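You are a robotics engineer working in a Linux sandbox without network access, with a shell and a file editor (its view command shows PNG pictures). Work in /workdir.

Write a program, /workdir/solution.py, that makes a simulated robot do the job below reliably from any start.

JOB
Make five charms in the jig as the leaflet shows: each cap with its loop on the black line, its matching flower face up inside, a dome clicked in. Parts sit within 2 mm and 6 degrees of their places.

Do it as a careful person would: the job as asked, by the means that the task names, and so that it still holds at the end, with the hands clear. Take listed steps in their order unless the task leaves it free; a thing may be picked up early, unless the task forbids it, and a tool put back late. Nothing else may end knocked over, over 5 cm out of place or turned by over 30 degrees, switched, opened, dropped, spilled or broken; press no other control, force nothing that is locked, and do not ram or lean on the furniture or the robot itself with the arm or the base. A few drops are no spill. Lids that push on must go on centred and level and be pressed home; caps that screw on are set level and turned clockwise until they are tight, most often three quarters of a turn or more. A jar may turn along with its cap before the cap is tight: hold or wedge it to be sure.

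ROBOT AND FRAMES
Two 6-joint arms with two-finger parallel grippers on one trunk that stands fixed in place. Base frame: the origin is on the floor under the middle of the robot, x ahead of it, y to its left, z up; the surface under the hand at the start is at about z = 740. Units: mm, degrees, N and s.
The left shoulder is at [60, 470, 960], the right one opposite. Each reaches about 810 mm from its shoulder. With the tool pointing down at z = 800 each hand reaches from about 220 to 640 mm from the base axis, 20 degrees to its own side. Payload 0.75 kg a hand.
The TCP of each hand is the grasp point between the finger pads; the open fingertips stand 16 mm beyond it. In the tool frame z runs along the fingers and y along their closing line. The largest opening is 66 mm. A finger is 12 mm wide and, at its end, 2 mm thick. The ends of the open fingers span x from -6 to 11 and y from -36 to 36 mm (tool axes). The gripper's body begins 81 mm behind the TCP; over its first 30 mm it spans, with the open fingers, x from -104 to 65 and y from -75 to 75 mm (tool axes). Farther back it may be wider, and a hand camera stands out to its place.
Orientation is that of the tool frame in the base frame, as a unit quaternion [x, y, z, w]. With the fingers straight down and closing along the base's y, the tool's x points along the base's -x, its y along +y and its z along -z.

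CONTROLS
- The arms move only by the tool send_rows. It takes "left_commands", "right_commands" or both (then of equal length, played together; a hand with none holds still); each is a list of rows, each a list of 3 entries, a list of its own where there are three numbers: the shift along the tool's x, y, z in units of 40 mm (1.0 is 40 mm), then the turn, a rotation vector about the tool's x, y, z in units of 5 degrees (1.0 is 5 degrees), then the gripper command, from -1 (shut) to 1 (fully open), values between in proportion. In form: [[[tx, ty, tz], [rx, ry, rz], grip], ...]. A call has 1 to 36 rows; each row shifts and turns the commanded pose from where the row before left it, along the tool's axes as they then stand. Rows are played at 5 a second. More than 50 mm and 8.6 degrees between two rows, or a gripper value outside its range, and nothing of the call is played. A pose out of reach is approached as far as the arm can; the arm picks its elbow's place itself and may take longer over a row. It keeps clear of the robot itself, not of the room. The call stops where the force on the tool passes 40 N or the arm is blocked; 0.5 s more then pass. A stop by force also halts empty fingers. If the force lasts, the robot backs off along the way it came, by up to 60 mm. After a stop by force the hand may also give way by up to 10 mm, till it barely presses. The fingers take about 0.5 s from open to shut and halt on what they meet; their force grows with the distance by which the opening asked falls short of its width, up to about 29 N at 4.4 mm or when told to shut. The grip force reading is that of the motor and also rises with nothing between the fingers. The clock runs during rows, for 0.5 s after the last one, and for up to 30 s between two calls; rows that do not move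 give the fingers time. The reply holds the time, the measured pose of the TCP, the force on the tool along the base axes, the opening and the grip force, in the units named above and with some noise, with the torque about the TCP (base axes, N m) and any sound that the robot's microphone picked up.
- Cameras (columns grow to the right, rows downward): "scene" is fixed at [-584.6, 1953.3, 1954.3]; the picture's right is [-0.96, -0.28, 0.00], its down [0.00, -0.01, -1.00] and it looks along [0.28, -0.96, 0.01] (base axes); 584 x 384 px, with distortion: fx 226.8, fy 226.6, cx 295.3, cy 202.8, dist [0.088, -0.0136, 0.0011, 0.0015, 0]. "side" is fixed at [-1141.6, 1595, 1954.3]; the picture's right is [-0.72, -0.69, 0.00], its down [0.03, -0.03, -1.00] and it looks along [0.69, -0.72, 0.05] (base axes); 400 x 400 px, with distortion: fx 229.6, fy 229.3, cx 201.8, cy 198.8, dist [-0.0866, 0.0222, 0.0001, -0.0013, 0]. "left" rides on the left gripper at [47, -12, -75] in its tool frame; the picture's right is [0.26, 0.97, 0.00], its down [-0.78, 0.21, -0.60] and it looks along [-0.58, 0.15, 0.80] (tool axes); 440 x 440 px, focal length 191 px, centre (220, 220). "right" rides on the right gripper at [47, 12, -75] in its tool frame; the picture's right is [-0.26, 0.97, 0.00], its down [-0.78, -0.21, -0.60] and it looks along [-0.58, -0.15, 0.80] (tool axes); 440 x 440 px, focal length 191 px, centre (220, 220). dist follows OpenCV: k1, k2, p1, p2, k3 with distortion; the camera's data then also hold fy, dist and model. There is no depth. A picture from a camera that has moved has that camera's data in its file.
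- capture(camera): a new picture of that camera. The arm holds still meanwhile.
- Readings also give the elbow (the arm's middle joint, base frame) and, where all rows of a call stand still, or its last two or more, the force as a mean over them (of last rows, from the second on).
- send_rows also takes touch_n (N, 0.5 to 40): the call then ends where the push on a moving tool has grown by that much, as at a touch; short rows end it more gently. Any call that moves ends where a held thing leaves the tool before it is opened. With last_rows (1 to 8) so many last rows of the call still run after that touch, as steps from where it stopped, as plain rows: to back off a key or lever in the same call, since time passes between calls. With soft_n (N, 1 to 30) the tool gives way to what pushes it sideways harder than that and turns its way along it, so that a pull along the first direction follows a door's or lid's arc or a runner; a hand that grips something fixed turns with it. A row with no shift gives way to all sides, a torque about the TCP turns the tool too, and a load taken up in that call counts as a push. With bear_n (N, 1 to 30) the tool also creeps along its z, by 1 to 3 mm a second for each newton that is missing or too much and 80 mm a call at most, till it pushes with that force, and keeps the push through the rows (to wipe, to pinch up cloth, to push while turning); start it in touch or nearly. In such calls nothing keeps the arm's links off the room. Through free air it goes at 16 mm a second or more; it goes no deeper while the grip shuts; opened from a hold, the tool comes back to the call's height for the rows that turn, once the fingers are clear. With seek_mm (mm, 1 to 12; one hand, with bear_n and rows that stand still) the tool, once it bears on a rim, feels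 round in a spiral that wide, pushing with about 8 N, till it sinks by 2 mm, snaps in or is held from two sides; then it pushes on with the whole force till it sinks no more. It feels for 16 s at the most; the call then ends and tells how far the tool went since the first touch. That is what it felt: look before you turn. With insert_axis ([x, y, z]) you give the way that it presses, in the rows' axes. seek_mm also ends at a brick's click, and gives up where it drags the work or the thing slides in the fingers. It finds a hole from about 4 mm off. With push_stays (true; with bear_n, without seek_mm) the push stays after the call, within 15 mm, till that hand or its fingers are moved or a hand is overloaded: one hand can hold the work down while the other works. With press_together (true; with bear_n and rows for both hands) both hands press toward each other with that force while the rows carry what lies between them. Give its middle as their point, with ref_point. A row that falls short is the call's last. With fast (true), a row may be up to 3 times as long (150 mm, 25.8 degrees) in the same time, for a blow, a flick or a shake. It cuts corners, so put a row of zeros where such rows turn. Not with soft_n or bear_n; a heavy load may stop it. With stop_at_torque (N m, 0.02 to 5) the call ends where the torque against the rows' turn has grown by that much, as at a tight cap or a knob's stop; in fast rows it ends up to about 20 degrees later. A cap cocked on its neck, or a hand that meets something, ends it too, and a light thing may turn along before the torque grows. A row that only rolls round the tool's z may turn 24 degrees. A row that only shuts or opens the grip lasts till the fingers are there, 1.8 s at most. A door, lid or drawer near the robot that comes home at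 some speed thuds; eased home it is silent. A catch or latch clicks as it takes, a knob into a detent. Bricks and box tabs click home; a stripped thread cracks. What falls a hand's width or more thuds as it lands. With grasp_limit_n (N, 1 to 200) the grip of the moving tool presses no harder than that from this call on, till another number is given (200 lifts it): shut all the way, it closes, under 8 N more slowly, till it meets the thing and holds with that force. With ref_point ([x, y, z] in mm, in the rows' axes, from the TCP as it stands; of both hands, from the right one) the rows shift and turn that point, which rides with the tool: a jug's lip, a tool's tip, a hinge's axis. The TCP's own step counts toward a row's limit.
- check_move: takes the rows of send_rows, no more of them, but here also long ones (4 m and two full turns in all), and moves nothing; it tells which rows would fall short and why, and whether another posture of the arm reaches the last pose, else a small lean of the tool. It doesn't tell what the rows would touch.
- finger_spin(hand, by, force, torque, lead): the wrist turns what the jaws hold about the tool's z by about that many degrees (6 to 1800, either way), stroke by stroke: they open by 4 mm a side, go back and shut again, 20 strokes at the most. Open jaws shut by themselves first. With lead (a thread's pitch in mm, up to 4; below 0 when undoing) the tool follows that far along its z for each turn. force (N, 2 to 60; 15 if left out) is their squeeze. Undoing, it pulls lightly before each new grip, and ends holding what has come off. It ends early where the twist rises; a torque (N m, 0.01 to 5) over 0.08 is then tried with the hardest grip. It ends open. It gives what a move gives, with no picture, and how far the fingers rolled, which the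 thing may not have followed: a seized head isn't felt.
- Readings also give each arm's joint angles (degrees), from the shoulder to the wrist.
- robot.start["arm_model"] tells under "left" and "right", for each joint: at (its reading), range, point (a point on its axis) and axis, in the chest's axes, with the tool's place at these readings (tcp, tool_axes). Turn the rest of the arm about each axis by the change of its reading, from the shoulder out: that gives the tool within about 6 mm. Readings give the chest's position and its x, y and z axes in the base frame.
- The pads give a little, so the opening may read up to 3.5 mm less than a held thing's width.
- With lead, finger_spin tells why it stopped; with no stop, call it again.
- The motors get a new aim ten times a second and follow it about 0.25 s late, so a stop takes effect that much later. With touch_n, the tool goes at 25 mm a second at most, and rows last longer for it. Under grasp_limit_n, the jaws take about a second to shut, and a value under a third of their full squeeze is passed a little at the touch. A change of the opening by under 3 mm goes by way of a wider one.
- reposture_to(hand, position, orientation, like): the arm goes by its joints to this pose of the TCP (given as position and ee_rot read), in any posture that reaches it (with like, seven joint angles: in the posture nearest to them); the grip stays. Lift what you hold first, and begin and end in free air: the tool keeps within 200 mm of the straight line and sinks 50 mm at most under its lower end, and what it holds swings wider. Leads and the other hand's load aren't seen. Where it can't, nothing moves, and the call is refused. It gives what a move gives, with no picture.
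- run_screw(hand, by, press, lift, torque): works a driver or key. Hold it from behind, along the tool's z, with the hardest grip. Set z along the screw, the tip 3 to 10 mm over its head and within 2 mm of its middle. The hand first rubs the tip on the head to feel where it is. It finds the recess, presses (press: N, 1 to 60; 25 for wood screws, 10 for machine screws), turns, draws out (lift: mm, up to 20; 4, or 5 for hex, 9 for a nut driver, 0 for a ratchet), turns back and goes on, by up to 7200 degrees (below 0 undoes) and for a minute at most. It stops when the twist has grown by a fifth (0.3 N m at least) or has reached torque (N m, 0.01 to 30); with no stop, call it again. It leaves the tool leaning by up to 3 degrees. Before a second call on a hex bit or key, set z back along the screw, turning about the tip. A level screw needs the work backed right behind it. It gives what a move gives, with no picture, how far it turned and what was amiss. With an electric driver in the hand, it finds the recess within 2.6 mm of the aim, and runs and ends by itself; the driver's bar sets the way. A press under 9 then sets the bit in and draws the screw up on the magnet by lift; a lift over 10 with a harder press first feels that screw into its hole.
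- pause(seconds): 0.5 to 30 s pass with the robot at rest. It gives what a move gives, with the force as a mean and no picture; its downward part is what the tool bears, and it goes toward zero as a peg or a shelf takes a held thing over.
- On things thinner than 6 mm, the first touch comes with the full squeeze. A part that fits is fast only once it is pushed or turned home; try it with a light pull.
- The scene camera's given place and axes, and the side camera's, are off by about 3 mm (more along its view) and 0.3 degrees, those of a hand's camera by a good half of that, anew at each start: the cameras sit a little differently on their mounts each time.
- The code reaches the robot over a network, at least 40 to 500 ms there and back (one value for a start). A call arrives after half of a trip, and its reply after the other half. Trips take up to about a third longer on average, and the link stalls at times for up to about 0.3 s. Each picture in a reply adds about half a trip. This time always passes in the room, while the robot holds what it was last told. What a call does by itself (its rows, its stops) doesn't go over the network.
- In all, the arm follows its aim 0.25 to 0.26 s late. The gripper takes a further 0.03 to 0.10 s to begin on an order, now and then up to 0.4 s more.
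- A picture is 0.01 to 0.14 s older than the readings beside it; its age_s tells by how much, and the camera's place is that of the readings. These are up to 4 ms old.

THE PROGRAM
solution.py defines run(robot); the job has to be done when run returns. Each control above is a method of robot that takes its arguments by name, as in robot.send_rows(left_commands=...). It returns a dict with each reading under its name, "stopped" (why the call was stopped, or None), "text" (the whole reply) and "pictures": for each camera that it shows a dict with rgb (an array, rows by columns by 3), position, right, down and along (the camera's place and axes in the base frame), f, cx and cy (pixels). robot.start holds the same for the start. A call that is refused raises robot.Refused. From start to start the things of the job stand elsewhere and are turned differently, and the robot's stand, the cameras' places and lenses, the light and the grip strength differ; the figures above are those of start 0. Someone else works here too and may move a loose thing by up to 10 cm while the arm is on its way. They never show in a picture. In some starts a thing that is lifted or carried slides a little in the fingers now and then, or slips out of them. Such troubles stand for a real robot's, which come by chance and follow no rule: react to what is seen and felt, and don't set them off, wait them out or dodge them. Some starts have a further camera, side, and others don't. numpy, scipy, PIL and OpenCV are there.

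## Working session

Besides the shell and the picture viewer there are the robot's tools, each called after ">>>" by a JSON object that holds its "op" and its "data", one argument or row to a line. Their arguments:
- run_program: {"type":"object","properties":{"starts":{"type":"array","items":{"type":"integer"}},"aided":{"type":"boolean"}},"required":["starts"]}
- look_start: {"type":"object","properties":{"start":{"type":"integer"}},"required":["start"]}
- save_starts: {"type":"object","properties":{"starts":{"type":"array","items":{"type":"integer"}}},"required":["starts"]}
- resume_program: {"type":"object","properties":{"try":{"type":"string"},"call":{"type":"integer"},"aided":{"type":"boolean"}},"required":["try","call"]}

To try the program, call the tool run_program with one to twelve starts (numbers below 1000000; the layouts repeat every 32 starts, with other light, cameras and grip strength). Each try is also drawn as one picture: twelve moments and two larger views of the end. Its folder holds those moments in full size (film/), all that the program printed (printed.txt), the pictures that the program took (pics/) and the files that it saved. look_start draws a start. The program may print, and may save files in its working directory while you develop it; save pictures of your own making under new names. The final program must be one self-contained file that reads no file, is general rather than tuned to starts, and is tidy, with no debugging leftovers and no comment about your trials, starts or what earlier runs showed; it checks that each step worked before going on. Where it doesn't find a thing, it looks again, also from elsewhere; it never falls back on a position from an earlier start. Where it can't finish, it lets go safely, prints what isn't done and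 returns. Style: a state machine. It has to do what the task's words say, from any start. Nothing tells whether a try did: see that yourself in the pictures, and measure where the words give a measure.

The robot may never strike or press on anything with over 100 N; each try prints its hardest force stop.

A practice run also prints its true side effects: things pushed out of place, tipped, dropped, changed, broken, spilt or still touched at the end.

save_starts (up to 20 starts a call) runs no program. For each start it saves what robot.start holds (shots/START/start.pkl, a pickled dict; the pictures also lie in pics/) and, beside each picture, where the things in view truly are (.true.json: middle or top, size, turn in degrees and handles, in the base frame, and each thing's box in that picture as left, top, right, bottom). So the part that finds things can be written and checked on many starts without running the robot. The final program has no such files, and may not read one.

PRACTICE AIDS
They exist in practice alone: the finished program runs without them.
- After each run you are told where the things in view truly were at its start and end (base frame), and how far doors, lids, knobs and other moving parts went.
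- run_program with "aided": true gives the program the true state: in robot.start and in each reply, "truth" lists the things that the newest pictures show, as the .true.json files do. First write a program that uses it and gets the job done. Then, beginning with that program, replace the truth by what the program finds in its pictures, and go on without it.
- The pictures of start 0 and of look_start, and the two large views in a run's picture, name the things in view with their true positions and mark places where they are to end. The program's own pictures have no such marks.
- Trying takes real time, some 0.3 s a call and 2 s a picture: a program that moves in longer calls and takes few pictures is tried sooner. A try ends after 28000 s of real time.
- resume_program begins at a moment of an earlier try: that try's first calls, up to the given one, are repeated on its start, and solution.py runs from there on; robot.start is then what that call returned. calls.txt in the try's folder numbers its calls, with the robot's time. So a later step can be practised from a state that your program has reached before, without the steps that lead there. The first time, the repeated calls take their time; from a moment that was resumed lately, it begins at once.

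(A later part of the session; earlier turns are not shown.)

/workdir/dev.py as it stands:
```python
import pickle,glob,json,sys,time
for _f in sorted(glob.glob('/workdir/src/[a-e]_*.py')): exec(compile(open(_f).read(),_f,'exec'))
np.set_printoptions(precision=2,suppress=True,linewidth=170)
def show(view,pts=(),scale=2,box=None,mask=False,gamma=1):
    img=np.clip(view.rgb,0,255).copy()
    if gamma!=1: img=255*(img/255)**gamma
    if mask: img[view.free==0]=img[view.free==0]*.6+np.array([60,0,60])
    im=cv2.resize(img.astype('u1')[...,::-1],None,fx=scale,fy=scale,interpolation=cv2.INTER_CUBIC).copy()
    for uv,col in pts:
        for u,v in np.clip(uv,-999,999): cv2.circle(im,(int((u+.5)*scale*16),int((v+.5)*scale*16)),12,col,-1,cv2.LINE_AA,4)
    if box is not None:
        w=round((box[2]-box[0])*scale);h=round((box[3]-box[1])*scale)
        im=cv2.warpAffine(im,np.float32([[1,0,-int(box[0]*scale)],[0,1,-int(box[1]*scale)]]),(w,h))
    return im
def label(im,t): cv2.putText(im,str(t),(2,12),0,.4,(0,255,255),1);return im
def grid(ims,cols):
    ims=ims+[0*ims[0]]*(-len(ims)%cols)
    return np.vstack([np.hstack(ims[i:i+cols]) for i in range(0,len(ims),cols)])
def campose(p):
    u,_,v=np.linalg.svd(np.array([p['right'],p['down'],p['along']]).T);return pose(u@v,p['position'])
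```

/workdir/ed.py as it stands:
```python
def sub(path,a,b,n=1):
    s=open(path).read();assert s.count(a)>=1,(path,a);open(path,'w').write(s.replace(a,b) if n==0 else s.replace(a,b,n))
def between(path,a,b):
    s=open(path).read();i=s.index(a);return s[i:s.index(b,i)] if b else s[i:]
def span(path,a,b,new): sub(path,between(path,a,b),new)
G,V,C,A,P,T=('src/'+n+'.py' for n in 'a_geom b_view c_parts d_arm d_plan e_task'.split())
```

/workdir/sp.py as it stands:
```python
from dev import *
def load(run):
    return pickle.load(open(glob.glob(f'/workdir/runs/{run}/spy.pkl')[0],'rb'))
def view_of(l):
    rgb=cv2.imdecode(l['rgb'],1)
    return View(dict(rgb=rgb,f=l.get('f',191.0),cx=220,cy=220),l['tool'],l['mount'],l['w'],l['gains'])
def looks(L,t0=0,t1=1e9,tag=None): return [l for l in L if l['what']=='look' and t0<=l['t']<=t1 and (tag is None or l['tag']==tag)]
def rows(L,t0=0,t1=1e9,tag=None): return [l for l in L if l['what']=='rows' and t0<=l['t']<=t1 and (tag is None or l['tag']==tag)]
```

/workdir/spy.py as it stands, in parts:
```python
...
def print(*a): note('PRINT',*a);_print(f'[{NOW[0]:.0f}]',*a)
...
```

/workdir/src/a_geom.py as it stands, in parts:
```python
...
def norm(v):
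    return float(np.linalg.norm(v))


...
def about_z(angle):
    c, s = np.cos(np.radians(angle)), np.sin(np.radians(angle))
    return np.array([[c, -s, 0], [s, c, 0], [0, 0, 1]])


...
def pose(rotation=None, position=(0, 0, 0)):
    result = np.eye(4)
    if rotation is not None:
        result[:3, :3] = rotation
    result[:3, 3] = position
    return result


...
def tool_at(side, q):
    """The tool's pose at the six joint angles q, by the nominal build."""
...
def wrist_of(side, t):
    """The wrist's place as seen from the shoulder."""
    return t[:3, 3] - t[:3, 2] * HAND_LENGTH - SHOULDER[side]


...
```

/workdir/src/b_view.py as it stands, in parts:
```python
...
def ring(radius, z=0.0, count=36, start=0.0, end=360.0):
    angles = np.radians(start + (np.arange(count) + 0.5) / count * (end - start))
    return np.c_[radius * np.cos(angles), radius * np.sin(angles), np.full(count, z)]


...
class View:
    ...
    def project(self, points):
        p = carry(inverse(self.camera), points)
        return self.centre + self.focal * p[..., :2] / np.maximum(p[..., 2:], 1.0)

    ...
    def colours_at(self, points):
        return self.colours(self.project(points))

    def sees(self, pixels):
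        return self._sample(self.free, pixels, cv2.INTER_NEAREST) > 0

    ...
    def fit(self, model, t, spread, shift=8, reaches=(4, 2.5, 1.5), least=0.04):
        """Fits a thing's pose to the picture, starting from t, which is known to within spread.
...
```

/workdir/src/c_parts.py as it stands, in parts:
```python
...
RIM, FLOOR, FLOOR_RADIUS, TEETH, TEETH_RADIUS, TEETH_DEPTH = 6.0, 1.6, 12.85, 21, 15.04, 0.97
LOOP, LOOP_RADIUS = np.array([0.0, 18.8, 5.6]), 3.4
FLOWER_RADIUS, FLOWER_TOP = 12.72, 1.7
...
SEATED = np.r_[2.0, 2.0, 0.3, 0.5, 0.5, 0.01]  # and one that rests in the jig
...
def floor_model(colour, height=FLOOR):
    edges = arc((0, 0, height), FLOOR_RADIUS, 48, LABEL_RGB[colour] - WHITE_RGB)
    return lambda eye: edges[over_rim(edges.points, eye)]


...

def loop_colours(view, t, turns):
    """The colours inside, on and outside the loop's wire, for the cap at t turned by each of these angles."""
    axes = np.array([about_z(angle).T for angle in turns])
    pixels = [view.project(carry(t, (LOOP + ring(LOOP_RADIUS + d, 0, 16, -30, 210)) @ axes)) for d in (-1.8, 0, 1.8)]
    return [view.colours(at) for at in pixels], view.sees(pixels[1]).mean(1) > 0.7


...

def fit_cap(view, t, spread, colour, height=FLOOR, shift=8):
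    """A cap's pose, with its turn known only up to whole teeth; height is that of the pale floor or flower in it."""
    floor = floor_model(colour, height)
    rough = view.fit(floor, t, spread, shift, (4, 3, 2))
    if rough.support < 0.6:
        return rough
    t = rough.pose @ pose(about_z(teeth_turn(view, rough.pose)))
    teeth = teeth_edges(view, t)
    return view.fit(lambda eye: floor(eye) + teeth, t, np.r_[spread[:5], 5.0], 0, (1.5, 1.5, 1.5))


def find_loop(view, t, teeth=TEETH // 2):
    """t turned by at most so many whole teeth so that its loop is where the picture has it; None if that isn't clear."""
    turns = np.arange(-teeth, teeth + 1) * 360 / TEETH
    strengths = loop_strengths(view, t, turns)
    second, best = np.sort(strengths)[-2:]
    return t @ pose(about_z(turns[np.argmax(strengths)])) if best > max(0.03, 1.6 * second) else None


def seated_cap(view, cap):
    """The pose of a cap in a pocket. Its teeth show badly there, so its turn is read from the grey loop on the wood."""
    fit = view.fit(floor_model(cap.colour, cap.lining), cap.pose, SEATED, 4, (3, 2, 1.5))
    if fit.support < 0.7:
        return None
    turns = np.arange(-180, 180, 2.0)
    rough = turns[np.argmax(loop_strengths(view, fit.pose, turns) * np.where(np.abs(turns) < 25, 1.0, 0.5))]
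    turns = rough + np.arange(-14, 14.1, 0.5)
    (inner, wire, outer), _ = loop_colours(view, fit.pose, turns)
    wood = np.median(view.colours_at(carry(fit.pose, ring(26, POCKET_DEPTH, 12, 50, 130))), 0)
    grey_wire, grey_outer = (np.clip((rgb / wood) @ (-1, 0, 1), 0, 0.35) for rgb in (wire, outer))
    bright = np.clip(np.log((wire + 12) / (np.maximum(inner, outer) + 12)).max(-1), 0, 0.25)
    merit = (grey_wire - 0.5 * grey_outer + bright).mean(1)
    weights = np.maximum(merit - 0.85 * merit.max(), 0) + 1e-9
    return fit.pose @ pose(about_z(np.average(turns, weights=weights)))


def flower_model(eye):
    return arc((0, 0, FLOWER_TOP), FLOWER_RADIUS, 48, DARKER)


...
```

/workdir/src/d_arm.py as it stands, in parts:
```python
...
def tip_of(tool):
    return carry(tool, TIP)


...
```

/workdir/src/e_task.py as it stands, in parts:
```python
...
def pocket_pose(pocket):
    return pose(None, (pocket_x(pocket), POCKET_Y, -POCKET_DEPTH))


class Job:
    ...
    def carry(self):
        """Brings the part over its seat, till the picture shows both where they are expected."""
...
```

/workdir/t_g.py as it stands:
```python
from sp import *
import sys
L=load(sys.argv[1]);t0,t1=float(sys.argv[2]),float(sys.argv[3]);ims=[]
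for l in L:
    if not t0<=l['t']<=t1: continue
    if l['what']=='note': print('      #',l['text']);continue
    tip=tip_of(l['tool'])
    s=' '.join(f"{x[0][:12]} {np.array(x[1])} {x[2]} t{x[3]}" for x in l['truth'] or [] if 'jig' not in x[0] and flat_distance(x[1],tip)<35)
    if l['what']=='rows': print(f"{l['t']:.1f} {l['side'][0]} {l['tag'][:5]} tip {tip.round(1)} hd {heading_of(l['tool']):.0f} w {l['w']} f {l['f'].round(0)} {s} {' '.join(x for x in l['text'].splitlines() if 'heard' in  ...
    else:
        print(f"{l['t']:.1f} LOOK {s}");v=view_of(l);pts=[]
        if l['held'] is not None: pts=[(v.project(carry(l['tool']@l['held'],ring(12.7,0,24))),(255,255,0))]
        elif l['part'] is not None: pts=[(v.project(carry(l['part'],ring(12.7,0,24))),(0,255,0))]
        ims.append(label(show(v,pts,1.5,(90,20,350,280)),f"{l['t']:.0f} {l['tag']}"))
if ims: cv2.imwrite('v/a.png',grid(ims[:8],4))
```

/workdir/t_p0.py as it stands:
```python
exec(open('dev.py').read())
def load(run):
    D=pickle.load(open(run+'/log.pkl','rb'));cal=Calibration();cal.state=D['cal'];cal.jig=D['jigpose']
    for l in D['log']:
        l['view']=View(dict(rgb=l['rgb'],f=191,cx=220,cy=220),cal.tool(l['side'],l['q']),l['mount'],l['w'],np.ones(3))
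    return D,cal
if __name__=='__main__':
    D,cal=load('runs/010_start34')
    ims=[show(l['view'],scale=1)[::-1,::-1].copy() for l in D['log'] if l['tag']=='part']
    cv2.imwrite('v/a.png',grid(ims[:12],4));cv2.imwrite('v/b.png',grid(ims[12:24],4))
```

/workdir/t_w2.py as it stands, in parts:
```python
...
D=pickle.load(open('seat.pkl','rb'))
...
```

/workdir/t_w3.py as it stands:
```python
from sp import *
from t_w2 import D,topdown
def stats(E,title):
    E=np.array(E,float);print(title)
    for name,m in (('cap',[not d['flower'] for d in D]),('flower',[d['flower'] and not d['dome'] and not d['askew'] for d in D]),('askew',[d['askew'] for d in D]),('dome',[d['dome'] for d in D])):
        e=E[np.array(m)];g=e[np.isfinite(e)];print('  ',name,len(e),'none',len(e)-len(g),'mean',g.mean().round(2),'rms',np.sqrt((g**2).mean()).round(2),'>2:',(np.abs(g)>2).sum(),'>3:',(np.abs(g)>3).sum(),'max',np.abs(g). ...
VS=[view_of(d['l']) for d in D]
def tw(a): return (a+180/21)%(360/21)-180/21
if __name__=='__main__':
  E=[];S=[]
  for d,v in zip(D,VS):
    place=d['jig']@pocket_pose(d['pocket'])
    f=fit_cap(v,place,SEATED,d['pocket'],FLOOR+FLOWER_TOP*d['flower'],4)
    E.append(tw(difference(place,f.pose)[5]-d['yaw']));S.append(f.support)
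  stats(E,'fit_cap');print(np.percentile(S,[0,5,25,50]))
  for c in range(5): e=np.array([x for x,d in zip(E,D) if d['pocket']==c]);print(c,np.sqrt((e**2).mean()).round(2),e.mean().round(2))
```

```bash
cd /workdir && python3 - <<'EOF'
from sp import *
s=pickle.load(open('shots/0/start.pkl','rb'))
print(s['arm_model']['right']['range'],s['arm_model']['left']['range'])
Ly=pickle.load(open('layouts.pkl','rb'))
for k,v in Ly.items(): print(k,v)
EOF
sed -n 1,12p t_p1.py; python3 t_g.py 019_start24 845 862 | cut -c1-170; python3 t_g.py 019_start5 876 892 | cut -c1-170
```

```text
[[-175.0, 175.0], [-104.0, 70.0], [0.0, 0.0], [2.0, 178.0], [-175.0, 175.0], [-105.0, 126.0], [-175.0, 175.0]] [[-175.0, 175.0], [-104.0, 70.0], [0.0, 0.0], [2.0, 178.0], [-175.0, 175.0], [-105.0, 126.0], [-175.0, 175.0]]
0 ([405.0, 74.0, 759.0], 180.0, 3, [540.0, -25.0, 748.0])
1 ([483.0, -25.0, 760.0], -90.0, 0, [540.0, -25.0, 748.0])
2 ([386.0, -42.0, 757.0], 101.0, 6, [540.0, -25.0, 748.0])
3 ([404.0, -129.0, 759.0], 50.0, 4, [540.0, -125.0, 748.0])
4 ([397.0, -9.0, 759.0], -157.0, 3, [540.0, -25.0, 748.0])
5 ([424.0, -73.0, 758.0], -41.0, 3, [590.0, -75.0, 748.0])
6 ([399.0, 1.0, 759.0], 178.0, 3, [540.0, -25.0, 748.0])
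7 ([446.0, 35.0, 759.0], -175.0, 3, [590.0, -25.0, 748.0])
8 ([403.0, -10.0, 759.0], 41.0, 4, [540.0, -25.0, 748.0])
9 ([483.0, -75.0, 760.0], -90.0, 0, [540.0, -75.0, 748.0])
10 ([410.0, -20.0, 759.0], -131.0, 4, [540.0, -25.0, 748.0])
11 ([483.0, -75.0, 760.0], -90.0, 0, [540.0, -75.0, 748.0])
12 ([415.0, -80.0, 757.0], 152.0, 3, [590.0, -25.0, 748.0])
13 ([436.0, -80.0, 760.0], 76.0, 0, [540.0, -75.0, 748.0])
14 ([386.0, -42.0, 758.0], 43.0, 3, [540.0, -75.0, 748.0])
15 ([422.0, -86.0, 758.0], 31.0, 3, [590.0, -75.0, 748.0])
16 ([371.0, -94.0, 756.0], 79.0, 5, [540.0, -75.0, 748.0])
17 ([399.0, -55.0, 759.0], -131.0, 4, [540.0, -25.0, 748.0])
18 ([418.0, -179.0, 756.0], -78.0, 5, [590.0, -25.0, 748.0])
19 ([422.0, -12.0, 760.0], 117.0, 0, [540.0, -25.0, 748.0])
20 ([427.0, -45.0, 760.0], 91.0, 0, [540.0, -25.0, 748.0])
21 ([372.0, -16.0, 757.0], -52.0, 3, [540.0, -25.0, 748.0])
22 ([377.0, -37.0, 757.0], -71.0, 4, [540.0, -25.0, 748.0])
23 ([410.0, -81.0, 759.0], 109.0, 6, [540.0, -75.0, 748.0])
24 ([441.0, -68.0, 758.0], 155.0, 3, [590.0, -75.0, 748.0])
25 ([370.0, -109.0, 756.0], -100.0, 5, [540.0, -25.0, 748.0])
26 ([450.0, -127.0, 759.0], -13.0, 3, [590.0, -75.0, 748.0])
27 ([418.0, -115.0, 756.0], -98.0, 8, [590.0, -75.0, 748.0])
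28 ([409.0, -14.0, 759.0], 125.0, 4, [540.0, -25.0, 748.0])
29 ([483.0, -25.0, 760.0], -90.0, 0, [540.0, -25.0, 748.0])
30 ([473.0, -16.0, 760.0], 103.0, 0, [540.0, -25.0, 748.0])
31 ([429.0, -91.0, 757.0], 66.0, 4, [590.0, -75.0, 748.0])
exec(open('t_p0.py').read().split("\nif __"+"name__")[0])
CAPS={'red':(-2,207,-55),'yellow':(-72,189,-110),'blue':(-3,272,-140),'green':(-72,315,-75),'purple':(-73,255,-30)}
DISCS={'blue':(40,-120),'red':(40,-60),'green':(40,0),'purple':(40,60),'yellow':(40,120)}
DOMES=[(-75,-190),(-75,-252),(-75,-314),(-5,-205),(-5,-275)]
def crop(v,p,half=32,size=240,pts=(),gamma=1):
    c=v.project(np.array(p,float));d=carry(inverse(v.camera),p)[2];h=half*191/d
    return show(v,pts,size/2/h,(c[0]-h,c[1]-h,c[0]+h+1e-3,c[1]+h+1e-3),gamma=gamma)[:size,:size]
def fix(im,size=240): return cv2.resize(im,(size,size))
if __name__=='__main__':
    ims=[]
    for run in ('runs/010_start34','runs/010_start37','runs/010_start54'):
        D,cal=load(run);B=D['board'];P=[l for l in D['log'] if l['tag']=='part']
845.4 r appro tip [636.7 -12.1 771.4] hd 40 w 65.9 f [5. 5. 0.] purple flowe [630. -15. 758.] 10.0 t0 
845.4 LOOK purple flowe [630. -15. 758.] 10.0 t0
      #    right at [632. -16. 751.] foot -8.0 tilt 0 lean 42 reach 595 q [38. 72. 33.  2. 33. -3.]
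      # > grasp purple flower
847.4 r grasp tip [636.7 -13.4 759.2] hd 40 w 39.9 f [-11. -10.   3.] purple flowe [630. -15. 758.] 10.0 t0 
849.1 r grasp tip [634.4 -14.7 751.8] hd 39 w 41.0 f [-1. -1.  1.] purple flowe [630. -15. 758.] 10.0 t0 
850.3 r grasp tip [633.7 -15.2 747. ] hd 39 w 37.0 f [-0. -0. -0.] purple flowe [630. -15. 758.] 10.0 t0 
851.5 r grasp tip [633.6 -15.2 747.2] hd 39 w 37.0 f [14. 11. -3.] purple flowe [630. -15. 758.] 10.0 t0 
852.6 r grasp tip [633.5 -15.1 747.2] hd 39 w 37.2 f [-3. -2.  0.] purple flowe [630. -15. 758.] 10.0 t0 
853.8 r grasp tip [633.6 -14.7 747.8] hd 39 w 37.2 f [ 4.  3. -2.] purple flowe [630. -15. 758.] 10.0 t0 
855.0 r grasp tip [633.4 -15.2 747.7] hd 39 w 37.2 f [-4. -3. -1.] purple flowe [630. -15. 758.] 10.0 t0 
856.2 r grasp tip [636.  -13.3 752.8] hd 39 w 37.2 f [ 9.  7. -1.] purple flowe [630. -15. 758.] 10.0 t0 
      #    settle True 7 [1.19 0.06 6.61] [0.56 0.08 0.24]
858.0 r grasp tip [635.6 -13.7 751.2] hd 39 w 23.9 f [ 1.  2. -1.] purple flowe [632. -14. 760.] 10.0 t1 
859.7 r grasp tip [632.6 -18.3 767.6] hd 39 w 23.9 f [-5. -5. -0.] purple flowe [629. -19. 776.] 10.0 t1 
859.7 LOOK purple flowe [629. -19. 776.] 10.0 t1
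      #    held [ 0.47  0.68  1.98  0.59  0.19 -0.  ] 23.9
      # > carry purple flower
876.2 l appro tip [635.4  43.6 767.7] hd -50 w 65.7 f [-13.   7.   4.] yellow flowe [630.  45. 758.] 160.0 t0 
876.2 LOOK yellow flowe [630.  45. 758.] 160.0 t0
      #    left at [637.  47. 751.] foot -8.0 tilt 0 lean 42 reach 584 q [ 33.  68.  42.  22.  31. -32.]
      # > grasp yellow flower
878.4 l grasp tip [638.1  41.9 750.9] hd -50 w 37.6 f [ 6. -5.  1.] yellow flowe [630.  45. 758.] 160.0 t0 
879.6 l grasp tip [638.2  43.3 751.5] hd -50 w 37.6 f [ 5. -3.  0.] yellow flowe [630.  45. 758.] 160.0 t0 
880.8 l grasp tip [638.4  44.6 751.3] hd -51 w 37.6 f [-11.   6.   3.] yellow flowe [630.  45. 758.] 160.0 t0 
882.1 l grasp tip [638.6  44.2 751.6] hd -50 w 37.6 f [-8.  4.  2.] yellow flowe [630.  45. 758.] 160.0 t0 
883.3 l grasp tip [639.   43.5 751.8] hd -50 w 37.6 f [-14.   8.   3.] yellow flowe [630.  45. 758.] 160.0 t0 
884.5 l grasp tip [638.7  43.3 752. ] hd -51 w 37.6 f [-10.   5.   2.] yellow flowe [630.  45. 758.] 160.0 t0 
885.7 l grasp tip [639.3  43.1 751.9] hd -51 w 37.6 f [-11.   7.   3.] yellow flowe [630.  45. 758.] 160.0 t0 
886.9 l grasp tip [640.7  42.7 755.3] hd -51 w 37.6 f [ 2. -2.  2.] yellow flowe [630.  45. 758.] 160.0 t0 
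888.1 l grasp tip [638.1  44.5 751.5] hd -51 w 37.6 f [-16.   8.   3.] yellow flowe [630.  45. 758.] 160.0 t0 
      #    settle False 8 [-1.1  -2.25 -2.12] [-1.12  0.3  -1.49]
890.0 l grasp tip [639.1  44.1 752.1] hd -51 w 24.1 f [-1.  0.  1.] yellow flowe [631.  44. 759.] 160.0 t0 
891.8 l grasp tip [635.8  46.6 759.1] hd -51 w 24.1 f [12. -6. -4.] yellow flowe [627.  47. 766.] 161.0 t0 
891.8 LOOK yellow flowe [627.  47. 766.] 161.0 t0
      #    held [ 0.36 -0.07  0.84 -0.8  -0.61 -0.  ] 24.1
      # > carry yellow flower
```

```bash
cd /workdir && cat > t_j.py <<'EOF'
from sp import *
import sys
L=load(sys.argv[1])
for l in L:
    if not float(sys.argv[2])<=l['t']<=float(sys.argv[3]): continue
    if l['what']=='note': print('    #',l['text'])
    if l['what']=='rows': print(f"{l['t']:.1f} tip {tip_of(l['tool']).round(1)} q {l['q'][:5]} aim-q {(l['aim']-l['q'])[:5]} lag+ {l['lag'][1][1:3]} lag- {l['lag'][-1][1:3]} f {l['f'].round(0)} {l['text'][50:120]}")
EOF
python3 t_j.py 019_start5 871 897; python3 t_j.py 019_start24 840 866;  python3 t_j.py 019_start7 909 930
```

```text
871.1 tip [509.2  84.1 847.1] q [39.23 36.39 76.11  4.77 44.1 ] aim-q [ 0.04 -1.21  0.15 -0.12 -0.12] lag+ [-0.28  0.04] lag- [-1.11 -1.21] f [ 3. -3.  1.] 
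    # > approach yellow flower
874.3 tip [632.9  46.  794.3] q [31.8  60.35 47.66 25.89 34.63] aim-q [ 0.09 -0.83 -0.87 -0.06  0.12] lag+ [-0.42  0.1 ] lag- [-1.17 -1.07] f [-0.  0.  1.] 
876.2 tip [635.4  43.6 767.7] q [31.81 64.72 43.82 26.02 34.79] aim-q [-0.07 -0.68 -1.14  0.1  -0.15] lag+ [-0.43  0.05] lag- [-1.17 -1.18] f [-13.   7.   4.] 
    #    left at [637.  47. 751.] foot -8.0 tilt 0 lean 42 reach 584 q [ 33.  68.  42.  22.  31. -32.]
    # > grasp yellow flower
878.4 tip [638.1  41.9 750.9] q [31.77 67.38 42.09 27.15 33.4 ] aim-q [-0.08 -1.2  -0.23 -0.15 -0.04] lag+ [-0.4 -0. ] lag- [-1.16 -1.32] f [ 6. -5.  1.] 
879.6 tip [638.2  43.3 751.5] q [31.59 67.41 41.71 27.21 34.23] aim-q [-0.05 -0.9  -0.75 -0.12  0.12] lag+ [-0.52  0.05] lag- [-1.21 -1.19] f [ 5. -3.  0.] 
880.8 tip [638.4  44.6 751.3] q [31.32 67.47 41.59 28.03 34.69] aim-q [ 0.03 -0.93 -0.5   0.22 -0.44] lag+ [-0.52  0.02] lag- [-1.21 -1.26] f [-11.   6.   3.] 
882.1 tip [638.6  44.2 751.6] q [31.33 67.48 41.58 28.21 34.57] aim-q [ 0.03 -0.88 -0.61  0.15 -0.35] lag+ [-0.52  0.02] lag- [-1.21 -1.26] f [-8.  4.  2.] 
883.3 tip [639.   43.5 751.8] q [31.34 67.76 40.94 28.03 34.95] aim-q [ 0.01 -1.14  0.02  0.37 -0.85] lag+ [-0.52  0.02] lag- [-1.21 -1.26] f [-14.   8.   3.] 
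884.5 tip [638.7  43.3 752. ] q [31.29 67.77 40.91 28.44 35.12] aim-q [-0.05 -0.87 -0.59  0.27 -0.37] lag+ [-0.52  0.02] lag- [-1.21 -1.26] f [-10.   5.   2.] 
885.7 tip [639.3  43.1 751.9] q [31.28 67.94 40.63 28.43 35.13] aim-q [ 0.02 -1.04 -0.34 -0.05 -0.52] lag+ [-0.52  0.02] lag- [-1.21 -1.26] f [-11.   7.   3.] 
886.9 tip [640.7  42.7 755.3] q [31.28 68.03 39.72 27.75 35.9 ] aim-q [ 0.01 -0.95 -0.15 -0.08 -0.36] lag+ [-0.52  0.02] lag- [-1.21 -1.26] f [ 2. -2.  2.] 
888.1 tip [638.1  44.5 751.5] q [31.28 68.24 39.5  26.99 36.98] aim-q [ 0.01 -1.08 -0.27  0.12 -0.69] lag+ [-0.52  0.09] lag- [-1.21 -1.07] f [-16.   8.   3.] 
    #    settle False 8 [-1.1  -2.25 -2.12] [-1.12  0.3  -1.49]
890.0 tip [639.1  44.1 752.1] q [31.27 68.29 39.42 27.16 36.69] aim-q [ 0.02 -1.13 -0.19 -0.05 -0.4 ] lag+ [-0.52  0.09] lag- [-1.21 -1.07] f [-1.  0.  1.] 
891.8 tip [635.8  46.6 759.1] q [31.24 66.92 40.23 26.12 38.39] aim-q [ 0.03 -2.4  -0.38  0.06 -0.3 ] lag+ [-0.52  0.09] lag- [-1.21 -1.07] f [12. -6. -4.] 
    #    held [ 0.36 -0.07  0.84 -0.8  -0.61 -0.  ] 24.1
    # > carry yellow flower
896.4 tip [393.2 -41.8 787.9] q [44.2  51.22 66.22 50.67 54.13] aim-q [-0.04 -0.93 -0.18  0.02  0.33] lag+ [-0.58  0.13] lag- [-1.35 -1.06] f [ 1. -3.  1.] 
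    #    held [0. 0. 0. 0. 0. 0.] 24.1
    #    reach 535 q [ 46.  53.  67.  47.  50. -94.]
    # > place yellow flower
843.6 tip [632.7 -17.3 795.6] q [39.65 65.28 37.93 -2.79 34.33] aim-q [ 0.11 -1.59  0.04  0.1  -0.93] lag+ [-0.74  0.2 ] lag- [-1.93 -0.91] f [-8. -7.  0.] 
845.4 tip [636.7 -12.1 771.4] q [39.66 70.27 32.8  -2.07 33.99] aim-q [-0.11 -2.17  1.29  0.24 -0.96] lag+ [-0.82  0.25] lag- [-1.96 -0.79] f [5. 5. 0.] 
    #    right at [632. -16. 751.] foot -8.0 tilt 0 lean 42 reach 595 q [38. 72. 33.  2. 33. -3.]
    # > grasp purple flower
847.4 tip [636.7 -13.4 759.2] q [39.63 70.7  34.68 -2.28 30.98] aim-q [-0.06 -0.27 -1.73  0.58  0.77] lag+ [-0.96  0.3 ] lag- [-2.01 -0.65] f [-11. -10.   3.] arm can: row 5 (row 5: joint 2 at its end (1 is at the shoulder); shor
849.1 tip [634.4 -14.7 751.8] q [39.65 70.68 36.08 -2.17 29.79] aim-q [-0.02 -0.79 -1.67  0.2   0.59] lag+ [-0.82  0.25] lag- [-1.96 -0.79] f [-1. -1.  1.] 
850.3 tip [633.7 -15.2 747. ] q [39.68 70.67 37.23 -2.29 28.33] aim-q [-0.03 -1.24 -1.42  0.29  0.92] lag+ [-0.63  0.25] lag- [-1.88 -0.79] f [-0. -0. -0.] 
851.5 tip [633.6 -15.2 747.2] q [39.62 70.63 37.26 -1.84 28.37] aim-q [ 0.06 -1.22 -1.26 -0.19  0.61] lag+ [-0.63  0.25] lag- [-1.88 -0.79] f [14. 11. -3.] 
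852.6 tip [633.5 -15.1 747.2] q [39.64 70.63 37.26 -1.88 28.38] aim-q [-0.02 -1.26 -1.31  0.07  0.67] lag+ [-0.63  0.17] lag- [-1.88 -0.98] f [-3. -2.  0.] 
853.8 tip [633.6 -14.7 747.8] q [39.63 70.59 37.28 -1.65 28.28] aim-q [ 0.   -1.21 -1.46 -0.19  0.89] lag+ [-0.63  0.1 ] lag- [-1.88 -1.17] f [ 4.  3. -2.] 
855.0 tip [633.4 -15.2 747.7] q [39.64 70.58 37.23 -1.88 28.52] aim-q [-0.01 -1.25 -1.43  0.08  0.66] lag+ [-0.63  0.02] lag- [-1.88 -1.35] f [-4. -3. -1.] 
856.2 tip [636.  -13.3 752.8] q [39.62 70.57 36.62 -1.83 28.33] aim-q [ 0.01 -1.25 -0.83  0.01  0.66] lag+ [-0.63 -0.05] lag- [-1.88 -1.54] f [ 9.  7. -1.] 
    #    settle True 7 [1.19 0.06 6.61] [0.56 0.08 0.24]
858.0 tip [635.6 -13.7 751.2] q [39.63 70.6  36.85 -1.9  28.14] aim-q [ 0.01 -1.28 -1.06  0.07  0.85] lag+ [-0.63 -0.06] lag- [-1.88 -1.56] f [ 1.  2. -1.] 
859.7 tip [632.6 -18.3 767.6] q [39.63 67.26 39.89 -2.91 29.46] aim-q [-0.01 -1.03 -2.45  0.95  0.85] lag+ [-0.63 -0.06] lag- [-1.88 -1.56] f [-5. -5. -0.] 
    #    held [ 0.47  0.68  1.98  0.59  0.19 -0.  ] 23.9
    # > carry purple flower
865.6 tip [347.6 -19.8 787.2] q [44.08 51.3  67.78 39.01 72.57] aim-q [ 0.04 -0.86 -0.87 -0.29  0.86] lag+ [-0.6 -0.2] lag- [-1.81 -1.61] f [ 1. -0.  1.] 
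    #    held [ 0.05 -0.19 -0.1  -0.05 -0.88  0.  ] 23.9
    #    reach 536 q [  43.   54.   67.   42.   72. -119.]
    # > place purple flower
912.5 tip [625.1 -30.6 794.9] q [35.61 61.51 44.94 16.94 32.85] aim-q [ 0.07 -0.82 -0.7  -0.09 -0.35] lag+ [-0.49  0.09] lag- [-1.25 -1.01] f [-8. -5.  2.] 
914.3 tip [630.9 -26.8 765.5] q [35.63 66.77 40.29 17.16 31.88] aim-q [ 0.11 -0.46 -1.69 -0.34  0.6 ] lag+ [-0.47  0.06] lag- [-1.25 -1.08] f [6. 4. 1.] 
    #    right at [628. -26. 747.] foot -8.0 tilt 0 lean 42 reach 590 q [ 35.  70.  38.  19.  32. -27.]
    # > grasp green flower
916.5 tip [628.5 -24.1 745.9] q [35.92 69.63 38.03 17.11 31.92] aim-q [-0.1  -0.61 -1.23  0.14 -0.23] lag+ [-0.36  0.01] lag- [-1.2  -1.22] f [-14. -10.   3.] 
918.3 tip [631.  -22.  748.2] q [35.92 69.68 38.05 17.92 30.76] aim-q [-0.09 -0.79 -0.72 -0.25  0.05] lag+ [-0.31 -0.05] lag- [-1.18 -1.36] f [4. 4. 1.] 
    #    settle True 1 [-2.12 -1.47 -2.85] [ 0.37  0.67 -0.54]
920.1 tip [630.3 -23.5 745.2] q [35.9  69.9  37.9  17.32 31.15] aim-q [-0.08 -1.02 -0.57  0.35 -0.34] lag+ [-0.31 -0.05] lag- [-1.18 -1.36] f [0. 0. 1.] 
921.9 tip [627.  -26.  752.8] q [35.93 68.29 39.1  16.3  32.69] aim-q [-0.12 -2.22 -0.55  0.11  0.03] lag+ [-0.31 -0.05] lag- [-1.18 -1.36] f [14.  9. -5.] 
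    #    held [ 0.24 -0.28  0.25  0.83 -0.82 -0.  ] 24.1
    # > carry green flower
926.5 tip [383.1  22.8 783.2] q [45.15 49.9  69.86 45.96 53.46] aim-q [-0.21 -0.91 -1.21  0.01  0.33] lag+ [-0.36 -0.  ] lag- [-1.32 -1.34] f [-5. -5.  1.] 
    #    held [-0.06 -0.07 -0.16 -0.01 -0.02 -0.  ] 24.1
928.1 tip [391.5  28.6 781.3] q [45.19 51.   68.12 45.92 52.31] aim-q [ 0.07 -0.82 -1.09  0.    0.61] lag+ [-0.38 -0.14] lag- [-1.33 -1.4 ] f [-2. -1.  0.] 
    #    held [-0.03 -0.01  0.02  0.03 -0.01 -0.  ] 24.1
    #    reach 533 q [ 45.  53.  68.  48.  52. -99.]
    # > place green flower
929.9 tip [390.7  30.5 769.8] q [45.34 52.64 67.31 46.44 51.91] aim-q [-0.05 -1.09 -0.51  0.19  0.32] lag+ [-0.37 -0.18] lag- [-1.32 -1.5 ] f [ 2.  2. -0.] 
```

```bash
cd /workdir && python3 - <<'EOF'
from sp import *
R=[]
for d in sorted(glob.glob('runs/019_*')):
    L=pickle.load(open(d+'/spy.pkl','rb'));r=rows(L)
    for a,b in zip(r,r[1:]):
        if a['tag']=='grasp'==b['tag'] and a['grip']==0 and b['grip']==0:
            R.append((tip_of(b['tool'])[2]-tip_of(a['tool'])[2],d[14:],b['t'],b['t']-a['t'],a['q'],b['q'],b['aim']-b['q'],b['f'],norm(wrist_of(b['side'],tool_at(b['side'],b['q'])))))
R.sort(key=lambda x:x[0])
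print(np.percentile([x[0] for x in R],[0,5,10,25,50,75,100]))
for x in R[:14]+R[-3:]: print(f'{x[0]:.1f}',x[1],x[2],round(x[3],1),x[4].round(1),x[6].round(1),x[7].round(0),round(x[8]))
EOF
```

```text
[ 5.69 12.62 15.62 20.04 22.86 25.11 29.44]
5.7 7 966.6 1.8 [ 35.2  69.1  39.1  18.2  33.3 -31.4] [ 0.1 -2.4 -0.1  0.6 -0.5 -0.6] [ 16. -10.  -6.] 587
7.0 5 891.8 1.8 [ 31.3  68.3  39.4  27.2  36.7 -33.1] [ 0.  -2.4 -0.4  0.1 -0.3  0.2] [12. -6. -4.] 587
7.0 24 747.6 1.8 [ 32.8  67.3  41.8  22.2  33.6 -34.1] [ 0.1 -2.4 -0.3  0.6 -0.4 -0.3] [ 17. -11.  -6.] 583
7.4 0 1671.2 1.9 [38.1 61.2 50.3  4.6 37.4 -2.8] [-0.2 -2.4 -0.1  0.  -1.  -0.3] [-1.  1. -4.] 571
7.6 7 921.9 1.8 [ 35.9  69.9  37.9  17.3  31.1 -29.1] [-0.1 -2.2 -0.6  0.1  0.   0.2] [14.  9. -5.] 588
9.1 5 922.9 1.8 [26.3 54.  64.4 -0.  34.  -9.2] [-0.  -2.  -0.8  0.2 -0.6 -0.1] [-1. -1. -3.] 541
9.6 0 1622.8 1.8 [40.8 62.9 48.2 -2.1 34.8 -3.1] [-0.  -2.3 -0.4 -0.  -0.2 -0.1] [ 6.  5. -3.] 574
10.9 0 1051.3 2.0 [ 34.5  50.   72.9 -17.   29.6  22.3] [-0.  -1.9 -0.9 -0.2 -0.2  0.4] [ 1.  1. -2.] 519
11.3 18 171.2 1.9 [35.5 61.4 50.7 -5.9 31.8  6.5] [-0.  -1.9 -0.7  0.2 -0.6 -0.4] [-4. -3. -2.] 570
11.9 5 958.0 1.8 [ 34.8  64.5  46.4   3.4  33.2 -13.8] [ 0.  -1.6 -1.2  0.2 -0.6 -0.1] [-3. -2. -2.] 575
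12.7 24 822.8 1.8 [37.1 65.2 43.3 -9.4 37.3  6.7] [-0.  -2.2 -0.3  0.6 -0.4 -0.4] [ 6.  6. -3.] 582
13.3 15 1306.1 2.1 [26.6 53.8 62.3 -3.  37.8  8.4] [-0.1 -2.1 -0.3  0.1 -0.2  0.1] [10.  5. -4.] 548
13.6 15 1351.1 2.1 [35.8 62.4 48.5 -4.5 33.1  8.3] [-0.1 -1.9 -0.7  0.2 -0.9 -0.3] [-6. -4. -1.] 573
14.7 5 371.1 1.9 [71.2 54.6 63.1 -3.8 46.  -4.7] [ 0.  -2.2 -0.3 -0.2 -0.3  0.4] [ 0.  3. -3.] 544
28.9 0 197.5 1.9 [32.4 40.9 84.7 -1.5 55.  -1.6] [-0.  -1.1 -0.2 -0.1 -0.1  0.1] [ 2.  2. -0.] 487
29.1 29 167.2 1.8 [32.9 42.4 82.2 -3.9 58.2 -0.2] [ 0.  -1.1 -0.2  0.1 -0.4  0.3] [-4. -3.  1.] 496
29.4 7 193.3 1.8 [30.  47.  72.4 -1.5 59.4 -2.9] [-0.  -0.9 -0.6  0.2  0.1 -0.1] [6. 3. 0.] 523
```

```bash
cd /workdir && cat > t_w5.py <<'EOF'
from t_w3 import *
from scipy.optimize import minimize
TURNS=np.arange(-14,14.1,0.5);OFFS=np.array([-2,-1,0,1,2,3.0])
ANG=np.r_[ring(1,0,8,-35,55),ring(1,0,8,125,215)]
F=[];Y=[];K=[]
for n,(d,v) in enumerate(zip(D,VS)):
    if d['askew']: continue
    place=d['jig']@pocket_pose(d['pocket'])
    t=v.fit(floor_model(d['pocket'],FLOOR+FLOWER_TOP*d['flower']),place,SEATED,4,(3,2,1.5)).pose
    base=d['yaw']+np.random.RandomState(n).uniform(-5,5)
    axes=np.array([about_z(a+base).T for a in TURNS])
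    def col(o): return np.log(v.colours_at(carry(t,(LOOP+ANG*(LOOP_RADIUS+o))@axes))+12)
    C=np.array([col(o) for o in OFFS])  # off,turn,pt,3
    F.append(C);Y.append(d['yaw']-base);K.append(n)
F=np.array(F);Y=np.array(Y);pickle.dump((F,Y,K),open('loopf.pkl','wb'))
EOF
python3 t_w5.py; cat > t_w6.py <<'EOF'
import pickle,numpy as np
from scipy.optimize import minimize
np.set_printoptions(precision=2,suppress=True,linewidth=170)
F,Y,K=pickle.load(open('loopf.pkl','rb'));D=pickle.load(open('seat.pkl','rb'));yaw=np.array([D[k]['yaw'] for k in K])
TURNS=np.arange(-14,14.1,0.5)
def report(name,M):
    w=np.maximum(M-M.max(1,keepdims=True)+0.15*(M.max(1,keepdims=True)-np.median(M,1,keepdims=True)),0)+1e-12;e=(w*TURNS).sum(1)/w.sum(1)-Y
    m=np.abs(yaw)>=3
    print(f"{name:30s} mean {e.mean():.2f} rms {np.sqrt((e**2).mean()):.2f} >2 {(np.abs(e)>2).sum()} >3 {(np.abs(e)>3).sum()} max {np.abs(e).max():.1f} | toward0 on turned {(-e[m]*np.sign(yaw[m])).mean():.2f} rms {np.sqrt((e[m]**2).mean()):.2f}");return e
for s in (0.08,0.15,0.3):
  for ref in ('out','mean'):
    R=F[:,5:6] if ref=='out' else np.median(F[:,5:6],axis=(2,3),keepdims=True)
    dv=F[:,:5]-R;lum=dv.mean(-1);grey=dv[...,2]-dv[...,0]
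    X=np.concatenate([np.tanh(np.maximum(lum,0)/s/2),np.tanh(np.maximum(-lum,0)/s/2),np.tanh(grey/s)],1).mean(-1)  # n,15,turn
    T=np.exp(-0.5*((TURNS-Y[:,None])/0.6)**2);T/=T.sum(1,keepdims=True)
    def f(w):
        M=np.einsum('nkt,k->nt',X,w);M-=M.max(1,keepdims=True);P=np.exp(M);P/=P.sum(1,keepdims=True)
        return -(T*np.log(P)).sum()/len(Y)+2e-5*w@w,np.einsum('nkt,nt->k',X,P-T)/len(Y)+4e-5*w
    r=minimize(f,np.zeros(15),jac=True,method='L-BFGS-B');report(f'{s} {ref} {r.fun:.2f}',np.einsum('nkt,k->nt',X,r.x));print(r.x.reshape(3,5).round(0).tolist())
EOF
python3 t_w6.py
```

```text
0.08 out 2.26                  mean 0.04 rms 0.95 >2 7 >3 1 max 3.5 | toward0 on turned 0.46 rms 1.23
[[-5.0, -3.0, 1.0, 3.0, -3.0], [-2.0, -0.0, 2.0, 3.0, -6.0], [1.0, 1.0, 5.0, 8.0, -5.0]]
0.08 mean 2.26                 mean 0.06 rms 0.94 >2 9 >3 1 max 3.1 | toward0 on turned 0.46 rms 1.16
[[-7.0, -3.0, 0.0, 0.0, -3.0], [-2.0, -1.0, 1.0, 0.0, -7.0], [0.0, 2.0, 5.0, 4.0, -5.0]]
0.15 out 2.24                  mean 0.03 rms 0.93 >2 3 >3 1 max 3.7 | toward0 on turned 0.40 rms 1.18
[[-5.0, -4.0, 0.0, 2.0, 1.0], [-1.0, -0.0, 3.0, 3.0, -9.0], [1.0, 2.0, 8.0, 7.0, -8.0]]
0.15 mean 2.22                 mean 0.04 rms 0.91 >2 5 >3 1 max 3.1 | toward0 on turned 0.39 rms 1.13
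[[-8.0, -4.0, -0.0, 0.0, -0.0], [-2.0, -0.0, 2.0, -1.0, -12.0], [0.0, 1.0, 7.0, 4.0, -8.0]]
0.3 out 2.22                   mean 0.01 rms 0.92 >2 2 >3 2 max 3.5 | toward0 on turned 0.28 rms 1.14
[[-4.0, -6.0, -1.0, 2.0, 6.0], [-0.0, -1.0, 6.0, 1.0, -11.0], [1.0, 2.0, 14.0, 6.0, -10.0]]
0.3 mean 2.21                  mean 0.02 rms 0.91 >2 4 >3 1 max 4.1 | toward0 on turned 0.29 rms 1.11
[[-5.0, -4.0, -1.0, 1.0, 4.0], [-2.0, -0.0, 4.0, -4.0, -16.0], [0.0, 2.0, 12.0, 3.0, -12.0]]
```

```bash
cd /workdir && cat >> t_w6.py <<'EOF'
print()
R=np.median(F[:,5:6],axis=(2,3),keepdims=True);dv=F[:,:5]-R;lum=dv.mean(-1);grey=dv[...,2]-dv[...,0]
for s in (0.15,0.25):
  g=np.tanh(grey/s).mean(-1);dk=np.tanh(np.maximum(-lum,0)/s/2).mean(-1);br=np.tanh(np.maximum(lum,0)/s/2).mean(-1);ab=dk+br
  report('g0+g1-g2',g[:,2]+0.5*g[:,3]-g[:,4])
  report('g0-g2-dk2',g[:,2]-g[:,4]-dk[:,4])
  report('g0+.5g1-g2-dk2',g[:,2]+0.5*g[:,3]-g[:,4]-dk[:,4])
  report('g0+.5g1-g2-1.5dk2-br-2',g[:,2]+0.5*g[:,3]-g[:,4]-1.5*dk[:,4]-br[:,0])
  report('g0+.5g1-g2-1.5ab2',g[:,2]+0.5*g[:,3]-g[:,4]-1.5*ab[:,4])
  report('g0+.5g1-g2-ab2-br-2',g[:,2]+0.5*g[:,3]-g[:,4]-ab[:,4]-br[:,0])
  report('g0-g2-1.5dk2-br-2',g[:,2]*1.3-g[:,4]-1.5*dk[:,4]-br[:,0])
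EOF
python3 t_w6.py | tail -14
```

```text
g0+g1-g2                       mean 0.15 rms 1.15 >2 19 >3 4 max 4.2 | toward0 on turned 0.35 rms 1.25
g0-g2-dk2                      mean 0.13 rms 1.04 >2 13 >3 2 max 3.3 | toward0 on turned 0.36 rms 1.07
g0+.5g1-g2-dk2                 mean 0.10 rms 1.02 >2 12 >3 3 max 3.7 | toward0 on turned 0.33 rms 1.15
g0+.5g1-g2-1.5dk2-br-2         mean 0.08 rms 0.99 >2 9 >3 2 max 3.5 | toward0 on turned 0.34 rms 1.10
g0+.5g1-g2-1.5ab2              mean 0.09 rms 1.05 >2 11 >3 3 max 4.3 | toward0 on turned 0.34 rms 1.07
g0+.5g1-g2-ab2-br-2            mean 0.10 rms 0.99 >2 9 >3 1 max 3.5 | toward0 on turned 0.35 rms 1.11
g0-g2-1.5dk2-br-2              mean 0.11 rms 1.02 >2 15 >3 1 max 3.1 | toward0 on turned 0.34 rms 1.04
g0+g1-g2                       mean 0.13 rms 1.13 >2 18 >3 4 max 4.3 | toward0 on turned 0.25 rms 1.22
g0-g2-dk2                      mean 0.10 rms 1.05 >2 16 >3 2 max 4.0 | toward0 on turned 0.29 rms 1.07
g0+.5g1-g2-dk2                 mean 0.09 rms 1.02 >2 10 >3 3 max 3.9 | toward0 on turned 0.27 rms 1.13
g0+.5g1-g2-1.5dk2-br-2         mean 0.08 rms 1.00 >2 7 >3 3 max 4.0 | toward0 on turned 0.27 rms 1.09
g0+.5g1-g2-1.5ab2              mean 0.07 rms 1.04 >2 10 >3 2 max 5.6 | toward0 on turned 0.27 rms 1.05
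g0+.5g1-g2-ab2-br-2            mean 0.07 rms 1.04 >2 12 >3 4 max 3.8 | toward0 on turned 0.27 rms 1.09
g0-g2-1.5dk2-br-2              mean 0.09 rms 1.05 >2 17 >3 2 max 3.9 | toward0 on turned 0.27 rms 1.06
```

```bash
cd /workdir && cp -r src src_019 && cat > /tmp/e1.py <<'EOF'
import sys;sys.path.insert(0,'/workdir')
from ed import *
span(C,'def loop_colours(view, t, turns):','def fit_cap(','''def loop_colours(view, t, turns, spokes, offsets):
    """The log colours at these offsets from the loop's wire, for the cap at t turned by each of these angles,
    and for which turns that place shows."""
    axes = np.array([about_z(angle).T for angle in turns])
    pixels = np.array([view.project(carry(t, (LOOP + spokes * (LOOP_RADIUS + d)) @ axes)) for d in offsets])
    return np.log(view.colours(pixels) + 12), view.sees(pixels).mean((0, 2)) > 0.7


''')
span(C,'def find_loop(','def flower_model','''def find_loop(view, t, teeth=TEETH // 2):
    """t turned by at most so many whole teeth so that its loop is where the picture has it; None if that isn't clear."""
    turns = np.arange(-teeth, teeth + 1) * 360 / TEETH
    (inner, wire, outer), seen = loop_colours(view, t, turns, ring(1, 0, 16, -30, 210), (-1.8, 0, 1.8))
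    ridge = np.maximum(wire - np.maximum(inner, outer), 0.5 * (np.minimum(inner, outer) - wire)).max(-1)
    strengths = seen * np.sort(np.clip(ridge, 0, 0.25), 1)[:, :12].mean(1)
    second, best = np.sort(strengths)[-2:]
    return t @ pose(about_z(turns[np.argmax(strengths)])) if best > max(0.03, 1.6 * second) else None


def seated_cap(view, cap):
    """The pose of a cap in a pocket. Its teeth show badly there, so its turn is read from the grey loop on the wood."""
    fit = view.fit(floor_model(cap.colour, cap.lining), cap.pose, SEATED, 4, (3, 2, 1.5))
    if fit.support < 0.7:
        return None
    turns, flanks = np.arange(-180, 180, 0.5), np.vstack([ring(1, 0, 8, -35, 55), ring(1, 0, 8, 125, 215)])
    colours, seen = loop_colours(view, fit.pose, turns, flanks, (0, 1, 2, 3))
    colours -= np.median(colours[3], axis=1, keepdims=True)
    grey, dark = np.tanh(colours @ (-1, 0, 1) / 0.15).mean(-1), np.tanh(np.maximum(-colours.mean(-1), 0) / 0.3).mean(-1)
    merit = seen * (grey[0] + 0.5 * grey[1] - grey[2] - dark[2]) * np.where(np.abs(turns) < 28, 1.0, 0.35)
    near = np.abs(turns - turns[np.argmax(merit)]) < 10
    weights = np.maximum(merit[near] - 0.85 * merit.max() - 0.15 * np.median(merit[near]), 0) + 1e-9
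    return fit.pose @ pose(about_z(np.average(turns[near], weights=weights)))


''')
EOF
python3 /tmp/e1.py && python3 t_w2.py
```

```text
cap 63 none 0 rms 0.78 >3: 0 max 2.2
flower 47 none 0 rms 1.11 >3: 1 max 3.5
askew 7 none 0 rms 4.01 >3: 4 max 7.1
dome 141 none 0 rms 1.17 >3: 2 max 3.6
```

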